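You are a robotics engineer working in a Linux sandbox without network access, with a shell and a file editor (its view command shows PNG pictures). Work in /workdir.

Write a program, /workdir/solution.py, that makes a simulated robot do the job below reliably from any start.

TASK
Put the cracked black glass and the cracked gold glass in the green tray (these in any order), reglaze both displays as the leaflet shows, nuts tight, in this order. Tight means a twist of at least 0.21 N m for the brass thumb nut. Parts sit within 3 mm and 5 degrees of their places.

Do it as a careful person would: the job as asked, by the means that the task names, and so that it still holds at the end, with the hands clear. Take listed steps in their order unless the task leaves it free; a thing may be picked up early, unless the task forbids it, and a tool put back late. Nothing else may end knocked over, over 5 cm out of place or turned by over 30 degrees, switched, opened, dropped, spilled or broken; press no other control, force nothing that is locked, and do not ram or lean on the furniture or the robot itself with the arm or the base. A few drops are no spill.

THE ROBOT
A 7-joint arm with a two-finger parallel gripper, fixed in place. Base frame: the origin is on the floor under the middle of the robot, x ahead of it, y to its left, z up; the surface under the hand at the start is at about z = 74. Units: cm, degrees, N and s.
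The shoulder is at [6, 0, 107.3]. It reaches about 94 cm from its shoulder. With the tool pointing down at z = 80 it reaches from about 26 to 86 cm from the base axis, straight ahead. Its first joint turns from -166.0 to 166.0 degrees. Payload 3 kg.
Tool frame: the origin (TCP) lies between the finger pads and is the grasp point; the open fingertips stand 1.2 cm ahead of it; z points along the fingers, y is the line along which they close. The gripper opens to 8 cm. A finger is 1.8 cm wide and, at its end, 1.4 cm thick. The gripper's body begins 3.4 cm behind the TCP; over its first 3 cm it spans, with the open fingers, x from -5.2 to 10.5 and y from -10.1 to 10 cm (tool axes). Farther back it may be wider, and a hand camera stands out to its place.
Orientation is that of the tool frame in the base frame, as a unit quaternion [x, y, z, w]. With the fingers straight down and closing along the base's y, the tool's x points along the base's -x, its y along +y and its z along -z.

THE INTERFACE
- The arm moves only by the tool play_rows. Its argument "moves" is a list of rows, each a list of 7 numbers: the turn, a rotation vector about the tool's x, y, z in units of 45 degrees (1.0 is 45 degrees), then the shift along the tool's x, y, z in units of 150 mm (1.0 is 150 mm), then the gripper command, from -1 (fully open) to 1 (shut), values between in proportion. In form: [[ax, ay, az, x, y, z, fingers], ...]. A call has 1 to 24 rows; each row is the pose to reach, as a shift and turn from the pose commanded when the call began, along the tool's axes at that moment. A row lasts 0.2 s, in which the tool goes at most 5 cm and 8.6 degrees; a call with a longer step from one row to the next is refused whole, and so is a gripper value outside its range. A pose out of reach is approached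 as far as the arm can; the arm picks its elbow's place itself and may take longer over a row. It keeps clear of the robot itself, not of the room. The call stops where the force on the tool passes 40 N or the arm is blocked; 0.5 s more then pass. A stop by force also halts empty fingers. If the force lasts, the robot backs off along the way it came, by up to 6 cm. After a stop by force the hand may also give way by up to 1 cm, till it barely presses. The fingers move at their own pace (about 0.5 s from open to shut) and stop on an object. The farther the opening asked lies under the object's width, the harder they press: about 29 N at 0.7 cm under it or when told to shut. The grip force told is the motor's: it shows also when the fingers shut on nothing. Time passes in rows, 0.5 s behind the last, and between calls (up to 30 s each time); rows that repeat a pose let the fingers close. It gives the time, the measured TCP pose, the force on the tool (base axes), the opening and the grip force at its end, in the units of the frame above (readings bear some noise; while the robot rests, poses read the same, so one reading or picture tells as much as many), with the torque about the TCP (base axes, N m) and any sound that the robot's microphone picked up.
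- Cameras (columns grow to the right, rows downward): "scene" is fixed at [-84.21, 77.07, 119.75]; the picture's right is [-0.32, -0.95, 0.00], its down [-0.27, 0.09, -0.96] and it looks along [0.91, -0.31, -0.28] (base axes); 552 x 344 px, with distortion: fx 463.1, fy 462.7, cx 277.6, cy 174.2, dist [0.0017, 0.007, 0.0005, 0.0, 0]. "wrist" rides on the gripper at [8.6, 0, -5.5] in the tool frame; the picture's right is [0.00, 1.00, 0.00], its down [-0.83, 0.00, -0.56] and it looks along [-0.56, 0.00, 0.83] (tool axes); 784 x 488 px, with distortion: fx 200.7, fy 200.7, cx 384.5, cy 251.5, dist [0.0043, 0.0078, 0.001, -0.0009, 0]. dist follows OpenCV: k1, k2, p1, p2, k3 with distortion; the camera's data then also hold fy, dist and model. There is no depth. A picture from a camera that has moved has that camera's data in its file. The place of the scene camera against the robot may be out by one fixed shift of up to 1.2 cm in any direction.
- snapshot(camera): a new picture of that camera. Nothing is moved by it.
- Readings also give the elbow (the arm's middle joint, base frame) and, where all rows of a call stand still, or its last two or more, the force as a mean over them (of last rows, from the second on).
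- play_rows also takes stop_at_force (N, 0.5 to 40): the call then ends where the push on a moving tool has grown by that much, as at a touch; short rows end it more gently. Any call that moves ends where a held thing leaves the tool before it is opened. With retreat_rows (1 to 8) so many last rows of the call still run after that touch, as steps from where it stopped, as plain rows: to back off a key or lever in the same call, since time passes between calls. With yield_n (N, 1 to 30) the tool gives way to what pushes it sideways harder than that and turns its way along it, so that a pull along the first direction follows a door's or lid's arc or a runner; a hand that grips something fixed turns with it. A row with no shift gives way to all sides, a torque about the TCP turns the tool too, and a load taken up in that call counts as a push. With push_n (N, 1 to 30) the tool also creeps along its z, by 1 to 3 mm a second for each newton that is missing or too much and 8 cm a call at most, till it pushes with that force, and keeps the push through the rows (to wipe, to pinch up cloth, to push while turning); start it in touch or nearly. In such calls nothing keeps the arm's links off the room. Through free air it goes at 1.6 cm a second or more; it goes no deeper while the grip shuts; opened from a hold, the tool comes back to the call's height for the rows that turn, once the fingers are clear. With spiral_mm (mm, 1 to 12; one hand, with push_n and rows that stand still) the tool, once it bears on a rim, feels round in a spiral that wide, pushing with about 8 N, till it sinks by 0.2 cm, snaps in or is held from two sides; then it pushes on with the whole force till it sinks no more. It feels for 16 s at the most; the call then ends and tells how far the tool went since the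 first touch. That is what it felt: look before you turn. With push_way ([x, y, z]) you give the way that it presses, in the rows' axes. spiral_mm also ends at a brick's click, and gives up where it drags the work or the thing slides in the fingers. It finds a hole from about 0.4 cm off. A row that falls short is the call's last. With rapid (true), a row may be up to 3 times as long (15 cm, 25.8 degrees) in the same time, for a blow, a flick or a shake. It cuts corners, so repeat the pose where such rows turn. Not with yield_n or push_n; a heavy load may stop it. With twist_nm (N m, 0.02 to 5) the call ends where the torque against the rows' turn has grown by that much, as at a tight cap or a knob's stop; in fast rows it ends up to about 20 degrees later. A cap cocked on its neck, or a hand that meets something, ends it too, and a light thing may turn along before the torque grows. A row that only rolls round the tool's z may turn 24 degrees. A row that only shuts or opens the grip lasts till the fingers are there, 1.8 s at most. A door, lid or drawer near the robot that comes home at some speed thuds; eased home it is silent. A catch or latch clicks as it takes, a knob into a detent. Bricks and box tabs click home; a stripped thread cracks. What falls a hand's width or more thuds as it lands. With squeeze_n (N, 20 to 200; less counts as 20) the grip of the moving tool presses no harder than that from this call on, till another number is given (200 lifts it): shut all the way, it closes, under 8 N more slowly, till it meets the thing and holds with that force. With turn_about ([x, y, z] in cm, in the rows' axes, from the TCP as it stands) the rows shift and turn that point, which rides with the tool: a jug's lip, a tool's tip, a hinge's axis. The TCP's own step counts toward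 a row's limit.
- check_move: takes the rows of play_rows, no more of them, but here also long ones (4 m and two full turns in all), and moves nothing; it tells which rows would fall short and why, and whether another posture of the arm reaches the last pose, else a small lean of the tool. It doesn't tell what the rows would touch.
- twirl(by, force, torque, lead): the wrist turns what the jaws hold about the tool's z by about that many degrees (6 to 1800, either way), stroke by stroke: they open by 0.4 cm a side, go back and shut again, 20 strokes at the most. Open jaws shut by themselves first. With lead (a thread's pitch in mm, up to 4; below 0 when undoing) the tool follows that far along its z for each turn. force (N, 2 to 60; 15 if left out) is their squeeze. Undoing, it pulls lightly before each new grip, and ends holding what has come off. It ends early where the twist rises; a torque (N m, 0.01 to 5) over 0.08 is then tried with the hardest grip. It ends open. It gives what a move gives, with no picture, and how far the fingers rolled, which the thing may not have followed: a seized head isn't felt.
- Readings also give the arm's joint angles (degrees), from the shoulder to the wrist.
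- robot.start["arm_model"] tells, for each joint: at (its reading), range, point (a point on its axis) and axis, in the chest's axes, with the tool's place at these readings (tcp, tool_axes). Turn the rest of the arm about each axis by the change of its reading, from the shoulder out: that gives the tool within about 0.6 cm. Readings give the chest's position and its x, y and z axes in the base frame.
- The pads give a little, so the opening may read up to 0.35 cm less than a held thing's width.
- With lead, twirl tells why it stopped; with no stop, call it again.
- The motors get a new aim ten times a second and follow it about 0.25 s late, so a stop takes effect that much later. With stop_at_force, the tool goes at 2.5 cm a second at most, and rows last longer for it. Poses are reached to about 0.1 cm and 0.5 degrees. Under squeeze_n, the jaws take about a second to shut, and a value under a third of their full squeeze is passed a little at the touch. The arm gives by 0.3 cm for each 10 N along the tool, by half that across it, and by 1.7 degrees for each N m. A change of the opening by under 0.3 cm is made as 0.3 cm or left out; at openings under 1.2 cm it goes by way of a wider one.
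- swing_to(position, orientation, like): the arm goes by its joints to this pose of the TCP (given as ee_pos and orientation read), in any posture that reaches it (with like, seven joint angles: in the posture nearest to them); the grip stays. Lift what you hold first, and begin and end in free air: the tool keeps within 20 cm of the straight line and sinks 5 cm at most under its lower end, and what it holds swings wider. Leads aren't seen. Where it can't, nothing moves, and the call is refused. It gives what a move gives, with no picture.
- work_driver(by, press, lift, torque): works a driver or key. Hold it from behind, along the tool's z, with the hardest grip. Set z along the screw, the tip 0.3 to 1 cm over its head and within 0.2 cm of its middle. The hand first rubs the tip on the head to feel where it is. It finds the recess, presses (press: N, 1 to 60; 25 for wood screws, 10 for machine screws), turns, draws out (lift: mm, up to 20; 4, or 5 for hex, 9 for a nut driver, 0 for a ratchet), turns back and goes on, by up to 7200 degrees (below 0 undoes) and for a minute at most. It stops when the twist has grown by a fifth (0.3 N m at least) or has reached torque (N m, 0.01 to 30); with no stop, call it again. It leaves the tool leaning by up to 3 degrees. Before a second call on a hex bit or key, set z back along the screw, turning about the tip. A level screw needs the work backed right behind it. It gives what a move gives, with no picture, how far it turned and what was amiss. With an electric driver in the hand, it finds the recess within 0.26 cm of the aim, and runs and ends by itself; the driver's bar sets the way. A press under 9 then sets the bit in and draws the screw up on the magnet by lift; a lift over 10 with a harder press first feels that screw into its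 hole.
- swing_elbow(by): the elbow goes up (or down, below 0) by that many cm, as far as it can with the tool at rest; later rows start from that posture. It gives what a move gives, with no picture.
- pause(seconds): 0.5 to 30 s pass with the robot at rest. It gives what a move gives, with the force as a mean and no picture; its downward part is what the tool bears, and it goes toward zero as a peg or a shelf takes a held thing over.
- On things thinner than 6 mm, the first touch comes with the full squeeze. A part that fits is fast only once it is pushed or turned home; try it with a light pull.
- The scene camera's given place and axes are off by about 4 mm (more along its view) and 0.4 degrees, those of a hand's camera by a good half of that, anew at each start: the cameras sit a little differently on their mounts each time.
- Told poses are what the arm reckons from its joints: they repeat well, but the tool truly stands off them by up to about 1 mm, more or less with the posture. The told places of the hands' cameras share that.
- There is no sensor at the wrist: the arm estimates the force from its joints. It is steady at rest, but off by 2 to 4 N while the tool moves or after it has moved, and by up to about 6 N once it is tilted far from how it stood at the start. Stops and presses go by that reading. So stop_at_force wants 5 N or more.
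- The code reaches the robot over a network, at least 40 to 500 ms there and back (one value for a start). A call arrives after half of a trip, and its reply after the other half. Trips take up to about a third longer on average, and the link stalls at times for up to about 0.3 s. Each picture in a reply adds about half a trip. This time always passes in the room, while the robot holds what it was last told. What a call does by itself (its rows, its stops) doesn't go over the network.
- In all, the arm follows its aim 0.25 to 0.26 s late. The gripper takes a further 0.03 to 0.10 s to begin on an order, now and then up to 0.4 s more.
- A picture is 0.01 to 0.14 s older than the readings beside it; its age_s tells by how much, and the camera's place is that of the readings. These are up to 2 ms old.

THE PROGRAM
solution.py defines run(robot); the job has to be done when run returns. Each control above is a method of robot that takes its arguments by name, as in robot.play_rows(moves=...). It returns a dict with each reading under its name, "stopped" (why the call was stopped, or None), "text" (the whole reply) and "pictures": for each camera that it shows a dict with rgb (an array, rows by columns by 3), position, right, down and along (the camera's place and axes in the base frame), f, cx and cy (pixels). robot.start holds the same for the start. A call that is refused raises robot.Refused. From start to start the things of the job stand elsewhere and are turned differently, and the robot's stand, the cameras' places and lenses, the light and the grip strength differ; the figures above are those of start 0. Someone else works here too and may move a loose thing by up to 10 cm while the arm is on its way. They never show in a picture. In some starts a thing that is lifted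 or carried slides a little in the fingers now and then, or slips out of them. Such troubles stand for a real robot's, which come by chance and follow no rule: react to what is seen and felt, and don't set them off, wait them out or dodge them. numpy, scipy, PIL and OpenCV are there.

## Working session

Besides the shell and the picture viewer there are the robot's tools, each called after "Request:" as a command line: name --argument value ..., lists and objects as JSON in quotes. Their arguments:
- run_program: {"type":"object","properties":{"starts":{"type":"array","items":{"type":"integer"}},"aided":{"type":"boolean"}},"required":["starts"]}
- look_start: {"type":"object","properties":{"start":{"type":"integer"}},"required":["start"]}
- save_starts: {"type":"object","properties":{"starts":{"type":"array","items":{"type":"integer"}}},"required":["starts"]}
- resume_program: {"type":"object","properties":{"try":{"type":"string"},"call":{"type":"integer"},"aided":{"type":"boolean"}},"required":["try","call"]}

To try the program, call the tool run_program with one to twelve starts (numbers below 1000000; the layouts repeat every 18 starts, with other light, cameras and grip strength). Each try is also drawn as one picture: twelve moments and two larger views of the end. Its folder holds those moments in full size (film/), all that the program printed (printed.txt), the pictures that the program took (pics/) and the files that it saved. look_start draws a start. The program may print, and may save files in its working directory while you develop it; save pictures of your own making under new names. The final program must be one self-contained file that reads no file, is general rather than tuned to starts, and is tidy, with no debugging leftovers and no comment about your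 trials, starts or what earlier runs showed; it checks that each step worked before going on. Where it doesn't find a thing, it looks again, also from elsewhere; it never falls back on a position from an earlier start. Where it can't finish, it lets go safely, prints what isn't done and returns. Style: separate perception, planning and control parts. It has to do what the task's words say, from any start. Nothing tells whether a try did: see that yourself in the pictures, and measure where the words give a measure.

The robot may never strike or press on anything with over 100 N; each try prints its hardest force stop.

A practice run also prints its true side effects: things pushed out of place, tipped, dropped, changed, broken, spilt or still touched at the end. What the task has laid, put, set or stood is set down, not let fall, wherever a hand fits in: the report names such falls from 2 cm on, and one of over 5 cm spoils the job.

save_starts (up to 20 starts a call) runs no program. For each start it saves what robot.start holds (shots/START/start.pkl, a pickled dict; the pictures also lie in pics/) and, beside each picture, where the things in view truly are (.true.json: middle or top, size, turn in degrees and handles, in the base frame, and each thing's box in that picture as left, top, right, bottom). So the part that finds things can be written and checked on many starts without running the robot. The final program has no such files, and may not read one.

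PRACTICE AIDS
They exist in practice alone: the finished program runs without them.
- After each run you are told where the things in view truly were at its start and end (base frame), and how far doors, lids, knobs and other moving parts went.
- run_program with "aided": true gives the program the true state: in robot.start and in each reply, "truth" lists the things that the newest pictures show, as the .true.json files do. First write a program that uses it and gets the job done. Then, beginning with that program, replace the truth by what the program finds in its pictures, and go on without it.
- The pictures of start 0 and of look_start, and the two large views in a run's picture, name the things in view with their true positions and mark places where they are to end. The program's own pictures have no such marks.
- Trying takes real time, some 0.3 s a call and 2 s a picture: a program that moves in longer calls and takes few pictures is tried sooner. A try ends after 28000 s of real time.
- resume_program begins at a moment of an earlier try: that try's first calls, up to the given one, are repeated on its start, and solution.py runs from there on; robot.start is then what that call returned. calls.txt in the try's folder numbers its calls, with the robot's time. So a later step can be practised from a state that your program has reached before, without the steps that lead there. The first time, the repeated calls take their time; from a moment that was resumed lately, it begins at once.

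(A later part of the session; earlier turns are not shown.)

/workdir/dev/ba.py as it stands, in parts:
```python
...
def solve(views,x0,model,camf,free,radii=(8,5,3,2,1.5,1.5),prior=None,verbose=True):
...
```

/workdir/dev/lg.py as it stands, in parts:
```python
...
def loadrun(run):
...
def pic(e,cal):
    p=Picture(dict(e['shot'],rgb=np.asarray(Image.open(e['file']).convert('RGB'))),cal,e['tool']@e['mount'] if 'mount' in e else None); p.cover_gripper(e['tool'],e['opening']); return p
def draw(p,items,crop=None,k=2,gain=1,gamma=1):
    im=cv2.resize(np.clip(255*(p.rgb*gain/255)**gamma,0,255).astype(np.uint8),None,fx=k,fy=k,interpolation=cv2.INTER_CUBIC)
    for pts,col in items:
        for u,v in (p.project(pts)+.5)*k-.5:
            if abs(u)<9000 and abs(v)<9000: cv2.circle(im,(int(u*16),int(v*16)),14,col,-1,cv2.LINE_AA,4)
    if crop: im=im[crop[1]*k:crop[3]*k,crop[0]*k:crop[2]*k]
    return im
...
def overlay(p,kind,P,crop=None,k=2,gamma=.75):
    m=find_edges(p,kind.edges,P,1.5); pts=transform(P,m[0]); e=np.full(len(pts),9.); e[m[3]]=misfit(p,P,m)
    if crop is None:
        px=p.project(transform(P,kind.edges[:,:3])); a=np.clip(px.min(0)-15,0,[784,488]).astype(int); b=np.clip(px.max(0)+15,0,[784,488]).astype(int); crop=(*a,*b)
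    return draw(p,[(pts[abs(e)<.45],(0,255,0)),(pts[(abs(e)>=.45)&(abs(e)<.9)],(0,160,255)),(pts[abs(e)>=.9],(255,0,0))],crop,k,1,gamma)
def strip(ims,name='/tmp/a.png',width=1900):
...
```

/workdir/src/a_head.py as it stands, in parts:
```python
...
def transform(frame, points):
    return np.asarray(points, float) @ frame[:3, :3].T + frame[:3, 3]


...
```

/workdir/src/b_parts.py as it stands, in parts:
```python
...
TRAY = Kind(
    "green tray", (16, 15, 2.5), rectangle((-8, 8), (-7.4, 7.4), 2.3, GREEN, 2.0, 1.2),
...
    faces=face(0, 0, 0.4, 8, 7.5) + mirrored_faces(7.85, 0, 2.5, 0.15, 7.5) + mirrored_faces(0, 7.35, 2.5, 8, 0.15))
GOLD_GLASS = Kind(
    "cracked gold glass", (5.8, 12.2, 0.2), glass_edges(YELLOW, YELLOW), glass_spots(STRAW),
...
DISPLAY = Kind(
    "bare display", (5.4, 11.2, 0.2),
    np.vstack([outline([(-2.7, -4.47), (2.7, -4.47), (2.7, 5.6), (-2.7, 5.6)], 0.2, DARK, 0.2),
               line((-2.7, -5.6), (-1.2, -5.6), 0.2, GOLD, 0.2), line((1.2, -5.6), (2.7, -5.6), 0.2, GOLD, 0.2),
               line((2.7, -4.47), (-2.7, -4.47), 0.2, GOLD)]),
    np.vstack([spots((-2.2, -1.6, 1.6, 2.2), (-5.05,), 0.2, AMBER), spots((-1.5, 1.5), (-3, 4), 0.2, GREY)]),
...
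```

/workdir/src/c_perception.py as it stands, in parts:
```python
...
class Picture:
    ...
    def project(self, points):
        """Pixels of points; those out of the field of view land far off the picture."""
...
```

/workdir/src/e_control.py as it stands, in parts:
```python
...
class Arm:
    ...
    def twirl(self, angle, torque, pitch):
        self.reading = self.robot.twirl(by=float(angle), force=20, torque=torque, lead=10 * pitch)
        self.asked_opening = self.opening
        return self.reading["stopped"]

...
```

```bash
cd /workdir && f(){ grep -B$2 -A$3 "$4" runs/027_start$1/trace.txt | cut -c1-135; }; echo ==6; f 6 2 6 "left the tool"; echo ==8; f 8 2 8 "left the tool"; for s in 4 10 15 17; do echo == $s; f $s 2 3 "grasp NONE" | grep -v put_back; done
```

```text
==6
  grasp h-0 [0.  0.  0.4] lean 0 open 3.8
  #160 refresh      (4.39 15.92 -2.08 y19.2 t-0.0,0.1) m0.81 moved 0.08/0.1 err[-0.06  0.03]
  #163 STOP travel<carry<place: in row 5: the held thing left the tool; the commanded pose is  F=[0.7, -0.4, -1.0] w=1.34
  put_back holding=False
  LOOK_FOR black guide bar #163
   found (3.74 17.20 -2.03 y22.0 t0.0,0.0)
  #170 refresh      (3.76 17.22 -2.03 y21.9 t-0.0,-0.0) m0.87 moved 0.04/0.1 err[0.02 0.  ]
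  grasp h180 [-0.    0.    0.52] lean 6 open 3.8
  #176 refresh      (3.75 17.21 -2.05 y21.9 t-0.0,-0.0) m0.78 moved 0.05/0.0 err[ 0. -0.]
  #179 STOP travel<carry<place: in row 9: the held thing left the tool; the commanded pose is  F=[2.0, -1.0, -0.7] w=1.34
  put_back holding=False
  LOOK_FOR black guide bar #179
   found (3.14 15.36 -2.04 y0.1 t0.0,-0.0)
  #186 refresh      (3.14 15.36 -2.05 y0.1 t-0.0,0.0) m0.84 moved 0.05/0.1 err[-0.04  0.02]
  grasp h-0 [-0.   0.   0.4] lean 0 open 3.8
  #192 refresh      (3.15 15.35 -2.08 y0.1 t-0.0,0.0) m0.71 moved 0.08/0.0 err[-0.03  0.  ]
==8
  grasp h90 [-0.    2.   -0.75] lean 0 open 6.8
  #92 refresh      (-19.26 -9.24 0.50 y5.7 t-0.1,-0.0) m0.68 moved 0.02/0.1 err[0.05 0.16]
  #95 STOP travel<carry<place: in row 13: the held thing left the tool; the commanded pose is F=[-0.8, 0.3, 0.8] w=4.59
  put_back holding=False
  LOOK_FOR bare display #95
   found (-1.98 -2.14 0.77 y-2.6 t-3.0,0.0)
  #102 refresh      (-1.98 -2.12 0.74 y-3.0 t-2.3,-0.1) m0.77 moved 0.03/0.9 err[0.1  0.08]
  grasp h90 [-0.    1.97 -0.17] lean 0 open 6.8
  #108 refresh      (-1.99 -2.12 0.78 y-3.0 t-2.1,-0.0) m0.77 moved 0.04/0.2 err[0.09 0.08]
  #112 measure_hold (4.25 0.05 2.85 y-0.3 t0.1,-0.2) m0.82 moved 0.09/0.3 err[0.04 0.11] hold[1.94 0.01 1.17]
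  #114 measure_hold (4.21 0.00 0.96 y0.2 t0.3,0.1) m0.77 moved 0.00/0.2 err[0.08 0.1 ] hold[1.94 0.01 1.17]
== 4
black guide bar at (-4.46 -15.05 -2.05 y8.7 t-0.0,-0.0) t=201.7 #127
  #130 refresh      (-4.51 -15.19 -2.00 y11.3 t-0.0,0.0) m0.06 moved 0.15/2.5 err[-3.79  4.05]
  grasp NONE
  LOOK_FOR black guide bar #130
   found (1.10 -15.39 -2.05 y8.8 t0.0,0.0)
== 10
bare display at (-21.91 -14.01 0.43 y-2.3 t-0.1,0.0) t=219.3 #106
  #109 refresh      (-22.31 -14.15 0.49 y-3.0 t0.0,-0.0) m0.16 moved 0.42/0.7 err[-6.74 -5.97]
  grasp NONE
  LOOK_FOR bare display #109
   found (-31.39 -13.47 0.45 y-4.0 t-1.1,-3.0)
== 15
bare display at (-21.23 -11.32 0.51 y-2.1 t-1.2,4.5) t=251.8 #165
  #168 refresh      (-21.49 -11.51 0.64 y-1.2 t-1.3,3.6) m0.20 moved 0.35/1.2 err[ 6.04 -6.51]
  grasp NONE
  LOOK_FOR bare display #168
   found (-30.45 -11.05 0.52 y-1.4 t-1.4,-3.7)
--
black guide bar at (-0.02 -15.38 -2.19 y-14.5 t-0.0,0.0) t=295.4 #194
  #197 refresh      (-0.12 -15.37 -2.00 y-14.6 t-0.0,-0.0) m0.10 moved 0.10/0.1 err[ 1.83 -4.84]
  grasp NONE
  LOOK_FOR black guide bar #197
   found (-4.84 -13.14 -2.06 y-14.6 t0.0,-0.0)
== 17
bare display at (-20.50 -10.63 0.43 y2.7 t-0.1,0.0) t=169.3 #104
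  #107 refresh      (-20.83 -10.80 0.50 y3.4 t-0.0,0.0) m0.19 moved 0.37/0.6 err[ 6.5  -5.93]
  grasp NONE
  LOOK_FOR bare display #107
   found (-29.71 -11.12 0.52 y3.0 t-1.3,-2.7)
```

```bash
cd /workdir
cat > /tmp/v.py <<'EOF'
exec(open('/workdir/dev/lg.py').read())
ims=[]
M,cal,E=loadrun('027_start5'); ims.append(draw(pic(E[-1],cal),[],(150,40,650,400),1))
M,cal,E=loadrun('027_start11'); e=[e for e in E if e['call']==42][0]; ims.append(overlay(pic(e,cal),TRAY,e['fits'][-1][2],(150,40,650,400),1))
for r in ('027_start5','027_start15'):
    M,cal,E=loadrun(r); e=[e for e in E if e['label'].startswith('check')][0]; print(r,[(f[3],np.linalg.solve(M,f[2])[:3,3]) for f in e['fits']]); ims.append(overlay(pic(e,cal),GOLD_GLASS,e['fits'][-1][2],(150,40,650,400),1))
M,cal,E=loadrun('027_start15')
for e in E:
    if e['fits'] and e['fits'][0][0]=='bare display' and e['call']<150 and e['label'].startswith(('appr','check')): print(e['call'],e['label']); ims.append(overlay(pic(e,cal),DISPLAY,e['fits'][-1][2],(150,40,650,400),1))
strip(ims[:6],width=1500)
EOF
python3 /tmp/v.py; grep -m1 -A16 "^bare display" runs/027_start15/trace.txt | cut -c1-130
```

```text
027_start5 [(np.float64(0.8214285714285714), array([-26.44,   7.67,  -1.57]))]
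027_start15 [(np.float64(0.8214285714285714), array([-22.71,   6.88,  -1.55]))]
97 approach<pick<transfer
134 check<transfer<bring
136 check<transfer<bring
145 approach<pick<transfer
bare display at (-21.22 -11.28 0.43 y-1.9 t-0.1,-0.0) t=157.1 #95
  #97 refresh      (-21.21 -11.19 0.40 y-1.9 t-0.1,0.0) m0.89 moved 0.14/0.1 err[0.16 0.22]
  grasp h90 [-0.   -2.   -0.75] lean 0 open 6.8
  #100 refresh      (-21.23 -11.21 0.46 y-1.9 t-0.1,0.0) m0.62 moved 0.05/0.1 err[0.13 0.22]
  #104 measure_hold (4.24 0.11 4.76 y-0.2 t-0.2,-0.1) m0.62 moved 0.12/0.3 err[0.15 0.34] hold[-2.04  0.01  0.35]
  #106 measure_hold (4.16 0.17 1.29 y-0.8 t2.4,0.5) m0.59 moved 0.16/2.2 err[0.34 0.34] hold[-2.19 -0.    0.37]
  #111 measure_hold (4.16 -0.17 0.95 y0.5 t-2.6,0.4) m0.79 moved 0.23/2.6 err[0.1 0.2] hold[-1.97  0.01  0.33]
  #114 measure_hold (4.23 0.24 1.28 y-0.3 t2.0,-0.4) m0.64 moved 0.17/2.0 err[0.24 0.34] hold[-2.13  0.    0.35]
  #119 measure_hold (4.20 -0.10 0.98 y0.3 t-1.8,0.2) m0.81 moved 0.18/2.1 err[0.18 0.22] hold[-1.96  0.    0.32]
  #122 measure_hold (4.16 0.34 1.31 y0.3 t1.7,0.1) m0.61 moved 0.18/1.8 err[0.26 0.36] hold[-2.13 -0.    0.36]
  #126 measure_hold (4.25 0.07 1.32 y0.4 t-1.2,0.4) m0.69 moved 0.07/0.9 err[0.24 0.3 ] hold[-2.06 -0.01  0.35]
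  #131 measure_hold (4.22 -0.07 1.01 y0.1 t-0.9,-0.0) m0.82 moved 0.12/1.1 err[0.11 0.22] hold[-1.94 -0.01  0.32]
  #134 check        (4.23 -0.08 0.65 y-0.0 t-1.7,-0.1) m0.91 moved 0.07/0.9 err[0.12 0.21]
  #136 check        (4.23 -0.07 0.63 y0.0 t-1.7,0.2) m0.94 moved 0.05/0.9 err[0.12 0.22]
  put_back holding=False
  LOOK_FOR bare display #138
   found (4.23 -0.12 0.56 y0.1 t-2.1,0.2)
```

View /tmp/a.png

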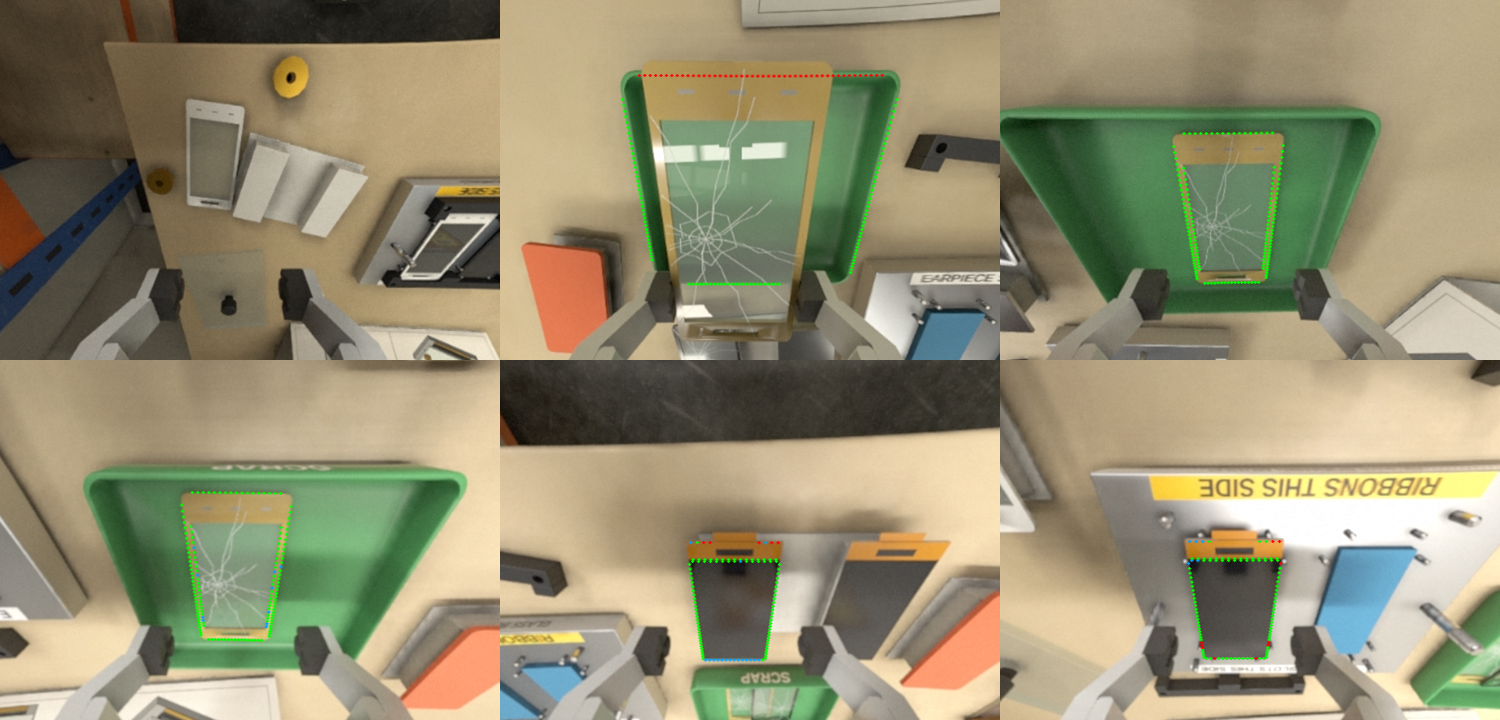

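```bash
cd /workdir && cat > dev/errs.py <<'EOF'
exec(open('/workdir/dev/lg.py').read())
import collections
for d in sorted(glob.glob(f'/workdir/runs/{sys.argv[1]}*'),key=lambda d:int(d.split('start')[-1])):
    M,cal,E=loadrun(d.split('/')[-1]+'/../'+d.split('/')[-1]); R=collections.defaultdict(list)
    for e in E:
        for name,g,P,m in e['fits']:
            T=[t for t in e['truth'] if t['name']==name]
            if not T or m<.4 or not e['label'].startswith(('check','measure')): continue
            t=min(T,key=lambda t:np.hypot(*(np.array(t['centre'][:2])-P[:2,3])))
            R[name.split()[-2][:3]+name.split()[-1][:2]].append(M[:2,:2].T@(P[:2,3]-t['centre'][:2]))
    print(d.split('start')[-1].rjust(2),' '.join(f'{k} {np.mean(v,0)[0]*100:+3.0f},{np.mean(v,0)[1]*100:+3.0f}' for k,v in R.items() if k[:3] not in ('gol','bla')))
EOF
python3 dev/errs.py 027; cat > /tmp/v.py <<'EOF'
exec(open('/workdir/dev/lg.py').read())
ims=[]
for r in ('027_start15','027_start8','027_start2/../027_start2'):
    M,cal,E=loadrun(r)
    e=[e for e in E if e['fits'] and e['fits'][0][0]=='bare display' and e['label'].startswith('measure')][1]
    P=e['fits'][-1][2]; p=pic(e,cal); px=p.project(transform(P,(0,-5,0.2))).astype(int)
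    ims.append(overlay(p,DISPLAY,P,(px[0]-80,max(px[1]-45,0),px[0]+80,px[1]+45),4,1))
strip(ims,width=1950)
EOF
python3 /tmp/v.py
```

```text
 2 bardi  +0, +9 guiba  +4, -1 whigl  +1, +4 prepa  +1, +5 prepl  +1,+15 thunu  +4, +3
 4 bardi  -5, +7 guiba  -2, -2 whigl  -4, -2 prepa  -3, -3 prepl  -6, +3 thunu  +1, -2
 5 bardi  +1,+10 guiba  +3, -1 whigl  +1, +2
 6 bardi  -4, +4 guiba  -9, -1 whigl  -4, +3 prepa  -3, +1 prepl  -6, +6 thunu  -5, -2
 8 bardi  -1,+12 guiba  -1, +4 whigl  -1, +7 prepa  +0, +4 prepl  -1,+12 thunu  +0, +6
10 bardi  -5, +9 guiba  -4, +1 whigl  -6, -2 prepa  -4, +3 prepl  -7,+11 thunu  -3, -2
11 
12 bardi  +1,+10 guiba  -2, +3 whigl  -1, +3 prepa  -0, +3 prepl  +4,+13 thunu  +3, +3
13 bardi  +0,+10 guiba  -5, +2
15 bardi  -6,+24 guiba  -6, +6 whigl  -4, +4 prepa  -5, +3 prepl  -8,+20 thunu  -5, +7
16 bardi  -5, +2 guiba  -1, -6
17 bardi  -9, +7 guiba  -8, -1 whigl  -8, +3 prepa  -8, +2 prepl  -3, +9 thunu  -6, -2
```

View /tmp/a.png

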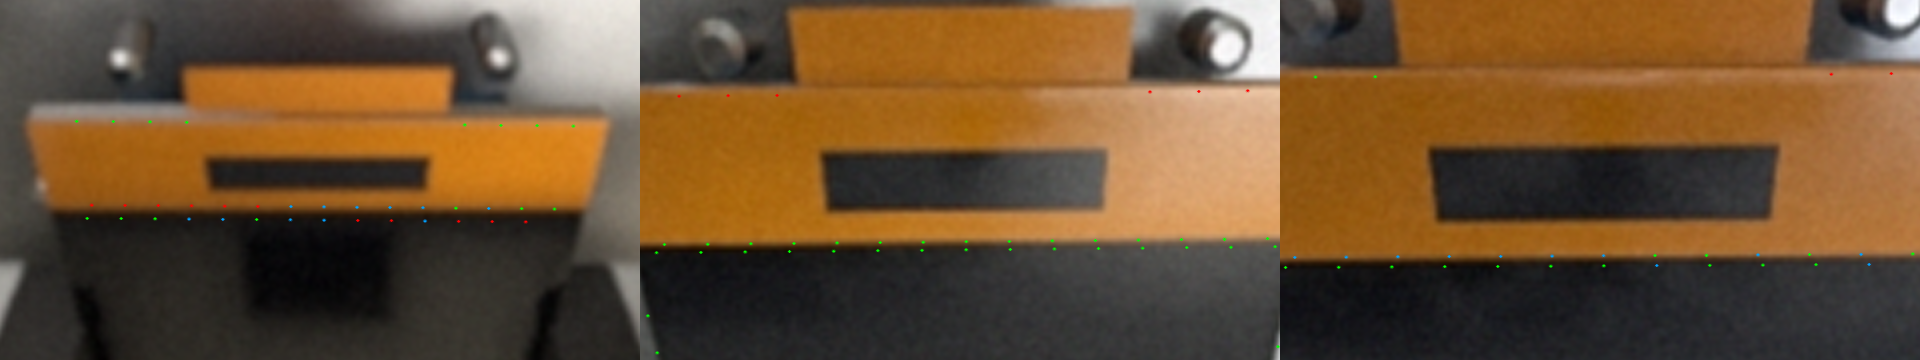

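```bash
cd /workdir && ls && cat build.sh && wc -l src/*.py && cat src/a_head.py src/b_parts.py
```

```text
__pycache__
build.sh
dev
pics
runs
shots
solution.py
src
start0
#!/bin/bash
# usage: build.sh [extra dev files...]
cd /workdir; cat src/*.py "$@" > solution.py; python3 -m py_compile solution.py && wc -l solution.py
   79 src/a_head.py
  182 src/b_parts.py
  298 src/c_perception.py
  198 src/d_planning.py
  442 src/e_control.py
  129 src/f_job.py
 1328 total
"""Scrap two cracked glasses and reglaze both displays in the bonding mould.

The file has five parts: geometry helpers, the catalogue of parts, perception,
planning and control; the job at the end ties them together.
Lengths are in cm, angles in degrees and poses are 4 x 4 matrices in the base frame.
"""
from dataclasses import dataclass
from functools import cached_property
from itertools import product

import cv2
import numpy as np
from scipy.ndimage import gaussian_filter1d
from scipy.optimize import least_squares
from scipy.spatial.transform import Rotation


# ============================================================================
# Geometry
# ============================================================================

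def pose(x=0.0, y=0.0, z=0.0, yaw=0.0):
    """A level pose."""
    return motion([x, y, z, 0.0, 0.0, yaw])


def motion(step):
    """The pose of a shift and a rotation vector."""
    result = np.eye(4)
    result[:3, :3] = Rotation.from_rotvec(np.radians(step[3:])).as_matrix()
    result[:3, 3] = step[:3]
    return result


def step_between(start, end):
    """The shift and rotation vector from one pose to another, in the axes of the first."""
    change = np.linalg.solve(start, end)
    return np.r_[change[:3, 3], np.degrees(Rotation.from_matrix(change[:3, :3]).as_rotvec())]


def transform(frame, points):
    return np.asarray(points, float) @ frame[:3, :3].T + frame[:3, 3]


def raised(frame, height):
    return pose(z=height) @ frame


def yaw_of(frame):
    return np.degrees(np.arctan2(frame[1, 0] - frame[0, 1], frame[0, 0] + frame[1, 1]))


def tilt_of(frame):
    return np.degrees(np.arccos(np.clip(frame[2, 2], -1.0, 1.0)))


def levelled(frame):
    return pose(*frame[:3, 3], yaw_of(frame))


def apart(first, second):
    """The distance between two poses, seen from above."""
    return float(np.hypot(*(first[:2, 3] - second[:2, 3])))


def wrap(angle, period=360.0):
    return (angle + period / 2) % period - period / 2


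def box(x, y, z):
    """The corners of a box that is given by three ranges."""
    return np.array([(a, b, c) for a in x for b in y for c in z], float)


def grid(x, y, z, spacing):
    """Points all over a level rectangle that is given by two ranges."""
    xs, ys = (np.linspace(*ends, int(np.ptp(ends) / spacing) + 2) for ends in (x, y))
    return box(xs, ys, (z,))


# ============================================================================
# Catalogue: what the parts look like
# ============================================================================
# A part's origin is the middle of its underside. Its edges are rows of
# (point, outward normal, depth of the wall under the edge, index of a tone);
# the tone is the mix of red, green and blue that is greater inside the edge.
# Its spots are rows of (point, index of a paint); a paint is a range of
# redness, of yellowness and of lightness. Its faces are the rectangles that a
# hand meets from above, each as the pose of its middle and its two half sizes.

TONES = np.array([(-.22, -.65, -.13), (.2, .3, .5), (-.7, 0, .7), (.7, 0, -.7),
                  (.7, -.7, 0), (-.7, .7, 0), (.3, 0, -1), (-1, 0, .4)], np.float32)
DARK, WHITE, BLUE, YELLOW, RED, GREEN, GOLD, TINTED = range(len(TONES))

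PAINTS = np.array([[(-.05, .05), (-.04, .065), (0, .72)], [(-.04, .045), (-.04, .055), (.85, 9)],
                   [(-.05, .05), (-.04, .055), (0, 9)], [(-1, -.06), (-1, -.02), (0, 9)],
                   [(-1, -.1), (.08, 1), (0, 9)], [(.18, .38), (.03, .15), (0, 9)],
                   [(.03, .3), (.12, .4), (0, 9)], [(.01, .13), (.1, .25), (0, 9)],
                   [(-1, 1), (-1, .125), (0, 9)],
                   [(-1, 1), (-1, 1), (.55, 9)]])
SOOT, CHALK, GREY, AZURE, GRASS, CORAL, AMBER, STRAW, NOT_AMBER, NOT_SOOT = range(len(PAINTS))


def line(start, end, z, tone, wall=0.0, trim=0.2):
    """An edge that has the inside on its left."""
    start, end = np.array(start, float), np.array(end, float)
    length = np.linalg.norm(end - start)
    along = (end - start) / length
    stations = np.linspace(trim, length - trim, max(2, round(length / 0.35)))
    return np.array([[*(start + s * along), z, along[1], -along[0], wall, tone] for s in stations])


def outline(corners, z, tone, wall=0.0, trim=0.2):
    following = corners[1:] + corners[:1]
    return np.vstack([line(a, b, z, tone, wall, trim) for a, b in zip(corners, following)])


def rectangle(x, y, z, tone, wall=0.0, trim=0.2):
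    corners = [(x[0], y[0]), (x[1], y[0]), (x[1], y[1]), (x[0], y[1])]
    return outline(corners, z, tone, wall, trim)


def circle(x, y, radius, z, tone, wall=0.0, count=16):
    angles = np.arange(count) * 2 * np.pi / count
    return np.array([[x + radius * c, y + radius * s, z, c, s, wall, tone]
                     for c, s in zip(np.cos(angles), np.sin(angles))])


def dodecagon(radius, z, tone, wall):
    corners = circle(0, 0, radius, z, tone, count=24)[1::2, :2]
    return outline(list(corners), z, tone, wall)


def spots(xs, ys, z, paint):
    return np.array([(x, y, z, paint) for x in xs for y in ys], float)


def ring(radius, z, paint):
    return np.c_[circle(0, 0, radius, z, 0, count=8)[:, :3], np.full(8, paint)]


def face(x, y, z, half_x, half_y):
    return [(pose(x, y, z), (half_x, half_y))]


def mirrored_faces(x, y, *rest):
    return [each for a in {x, -x} for b in {y, -y} for each in face(a, b, *rest)]


@dataclass
class Grip:
    span: float                   # the part's width between the fingers
    tips: float                   # height of the fingertips over its underside
    headings: tuple               # of the tool, against the part
    offsets: tuple = (0.0,)       # of the fingers from its middle, along the heading
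    play: tuple = (0.15, 0.05, 0.3, 2, 3, 1)      # how far it may shift and turn between them


@dataclass(eq=False)
class Kind:
    name: str
    size: tuple
    edges: np.ndarray
    spots: np.ndarray
    symmetry: float = 360.0       # the turn after which it looks the same
    height: float = 0.0           # of its underside over the bench, as supplied
    count: int = 1
    grip: Grip = None
    faces: list = None
    support: list = ()            # the faces of what it is supplied on

    def __post_init__(self):
        width, length, thickness = self.size
        self.faces = self.faces or face(0, 0, thickness, width / 2, length / 2)


BENCH_HEIGHT = 74.0               # roughly; it is measured on the mould
BASE_HEIGHT, REST_HEIGHT = 2.0, 2.5
BED_X, BAR_Y, STUD_X = 4.2, 6.4, 9.8
PIN_TOP, DOWEL_TOP, STUD_TOP = 0.7, 1.15, 3.65
TALLEST_PART = 3.5


def glass_edges(frame_tone, window_tone):
    return np.vstack([rectangle((-2.9, 2.9), (-6.1, 6.1), 0.2, frame_tone, 0.2, 0.6),
                      line((2.55, 4.5), (2.55, -4.5), 0.2, window_tone),
                      line((-2.55, -4.5), (-2.55, 4.5), 0.2, window_tone)])


def glass_spots(frame_paint):
    return np.vstack([spots((-2.1, -1.6, 1.6, 2.1), (-5.6, 5.5), 0.2, frame_paint),
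                      spots((-1.2, 1.2), (-3, 0, 2), 0.2, GREY)])


def flat_grip(span, tips):
    return Grip(span, tips, (90, -90), (2.0, -2.0, 2.8, -2.8, 0.0))


def round_grip(span, tips, headings):
    return Grip(span, tips, headings, play=(0.008, 0.008, 0.3, 1, 2, 4))


PEDESTAL, DISPLAY_BENEATH = face(0, 0, 0, 1.5, 5), face(0, 0, 0, 2.5, 7)

MOULD = Kind(
    "bonding mould", (23, 18, 0.5),
    np.vstack([*(rectangle((x - 2.2, x + 2.2), (-5, 5), 0.5, BLUE, 0.5, 0.3) for x in (-BED_X, BED_X)),
               rectangle((-8.5, 8.5), (-8.9, -7.7), 0, YELLOW),
               rectangle((-8.5, 8.5), (7.7, 8.9), 0, WHITE)]),
    spots((-BED_X, BED_X), (-3, 0, 3), 0.5, AZURE), height=BASE_HEIGHT,
    faces=(face(0, 0, 0, 11.5, 9) + mirrored_faces(BED_X, 0, 0.5, 2.2, 5)
           + mirrored_faces(STUD_X, 0, STUD_TOP, 0.4, 0.4) + mirrored_faces(7.8, 6.8, DOWEL_TOP, 0.3, 0.3)
           + [each for x, y in ((-3, 4.2), (3, 4.2), (-1.9, 5.9), (1.9, 5.9))
              for each in mirrored_faces(BED_X + x, y, PIN_TOP, 0.2, 0.2)]))
LEAFLET = Kind(
    "leaflet", (42.7, 15, 26), line((-21.3, 0), (21.3, 0), 0.3, WHITE),
    np.vstack([spots(np.linspace(-20, 20, 9), (z * 0.58,), z, CHALK) for z in (1.5, 4, 7)]),
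    count=2, faces=[(motion([0, 7, 13, 60, 0, 0]), (22, 15))])
TRAY = Kind(
    "green tray", (16, 15, 2.5), rectangle((-8, 8), (-7.4, 7.4), 2.3, GREEN, 2.0, 1.2),
    spots((-6, 0, 6), (-6, 6), 1.5, GRASS), symmetry=180,
    faces=face(0, 0, 0.4, 8, 7.5) + mirrored_faces(7.85, 0, 2.5, 0.15, 7.5) + mirrored_faces(0, 7.35, 2.5, 8, 0.15))
GOLD_GLASS = Kind(
    "cracked gold glass", (5.8, 12.2, 0.2), glass_edges(YELLOW, YELLOW), glass_spots(STRAW),
    symmetry=180, height=REST_HEIGHT + 0.2, grip=flat_grip(5.8, -0.8), support=DISPLAY_BENEATH)
BLACK_GLASS = Kind(
    "cracked black glass", (5.8, 12.2, 0.2), glass_edges(DARK, DARK), glass_spots(SOOT),
    symmetry=180, height=REST_HEIGHT + 0.2, grip=flat_grip(5.8, -0.8), support=DISPLAY_BENEATH)
DISPLAY = Kind(
    "bare display", (5.4, 11.2, 0.2),
    np.vstack([outline([(-2.7, -4.47), (2.7, -4.47), (2.7, 5.6), (-2.7, 5.6)], 0.2, DARK, 0.2),
               line((-2.7, -5.6), (-1.2, -5.6), 0.2, GOLD, 0.2), line((1.2, -5.6), (2.7, -5.6), 0.2, GOLD, 0.2),
               line((2.7, -4.47), (-2.7, -4.47), 0.2, GOLD)]),
    np.vstack([spots((-2.2, -1.6, 1.6, 2.2), (-5.05,), 0.2, AMBER), spots((-1.5, 1.5), (-3, 4), 0.2, GREY)]),
    height=REST_HEIGHT, count=2, grip=flat_grip(5.4, -0.75), support=PEDESTAL)
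BAR = Kind(
    "black guide bar", (17, 2.4, 1.45),
    outline([(-8.5, -1.2), (8.5, -1.2), (8.5, 1.2), (7.2, 1.2), (7.2, 0.2), (1.2, 0.2), (1.2, 1.2),
             (-1.2, 1.2), (-1.2, 0.2), (-7.2, 0.2), (-7.2, 1.2), (-8.5, 1.2)], 1.45, DARK, 1.45),
    np.vstack([spots(np.linspace(-7, 7, 5), (-0.5,), 1.0, SOOT), spots((-7.8, 0, 7.8), (0.6,), 1.0, SOOT),
               spots((-4.2, 4.2), (-2.8, 2.2), 0.7, NOT_SOOT), spots((-10.2, 10.2), (0,), 0.7, NOT_SOOT)]),
    count=2, grip=Grip(2.4, 0.4, (0, 180)))
NEW_GLASS = Kind(
    "new white glass", (5.8, 12.2, 0.2),
    np.vstack([glass_edges(WHITE, WHITE), line((2.55, -4.5), (-2.55, -4.5), 0.2, WHITE),
               rectangle((-1.2, 1.2), (5.2, 5.55), 0.2, DARK, trim=0.15)]),
    glass_spots(CHALK), height=REST_HEIGHT, count=2, grip=flat_grip(5.8, -0.75), support=PEDESTAL)
PAD = Kind(
    "orange press pad", (5.6, 11.8, 0.4), rectangle((-2.8, 2.8), (-5.9, 5.9), 0.4, RED, 0.4, 0.6),
    spots((-2, 2), (-5, 0, 5), 0.4, CORAL),
    symmetry=180, height=REST_HEIGHT, count=2, grip=flat_grip(5.6, -0.5), support=PEDESTAL)
PLATE = Kind(
    "clear press plate", (22, 13.2, 3.5),
    np.vstack([rectangle((-11, 11), (-6.58, 6.58), 0.8, TINTED, 0.8), circle(0, 0, 1.38, 3.3, DARK, 1.5, 32)]),
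    ring(0.7, 3.0, SOOT), symmetry=180, grip=round_grip(2.8, 1.5, (90, -90, 60, -60, 120, -120)),
    faces=face(0, 0, 0.8, 11, 6.6) + face(0, 0, 3.5, 1.4, 1.4))
NUT = Kind(
    "brass thumb nut", (3, 3, 1.5),
    np.vstack([dodecagon(1.49, 1.5, GOLD, 1.08), circle(0, 0, 0.42, 1.5, DARK, count=12)]),
    np.vstack([ring(0.95, 1.4, AMBER), ring(2.9, 0.8, NOT_AMBER)]),
    symmetry=30, count=2, grip=round_grip(2.9, 0.25, range(0, 360, 30)))
```

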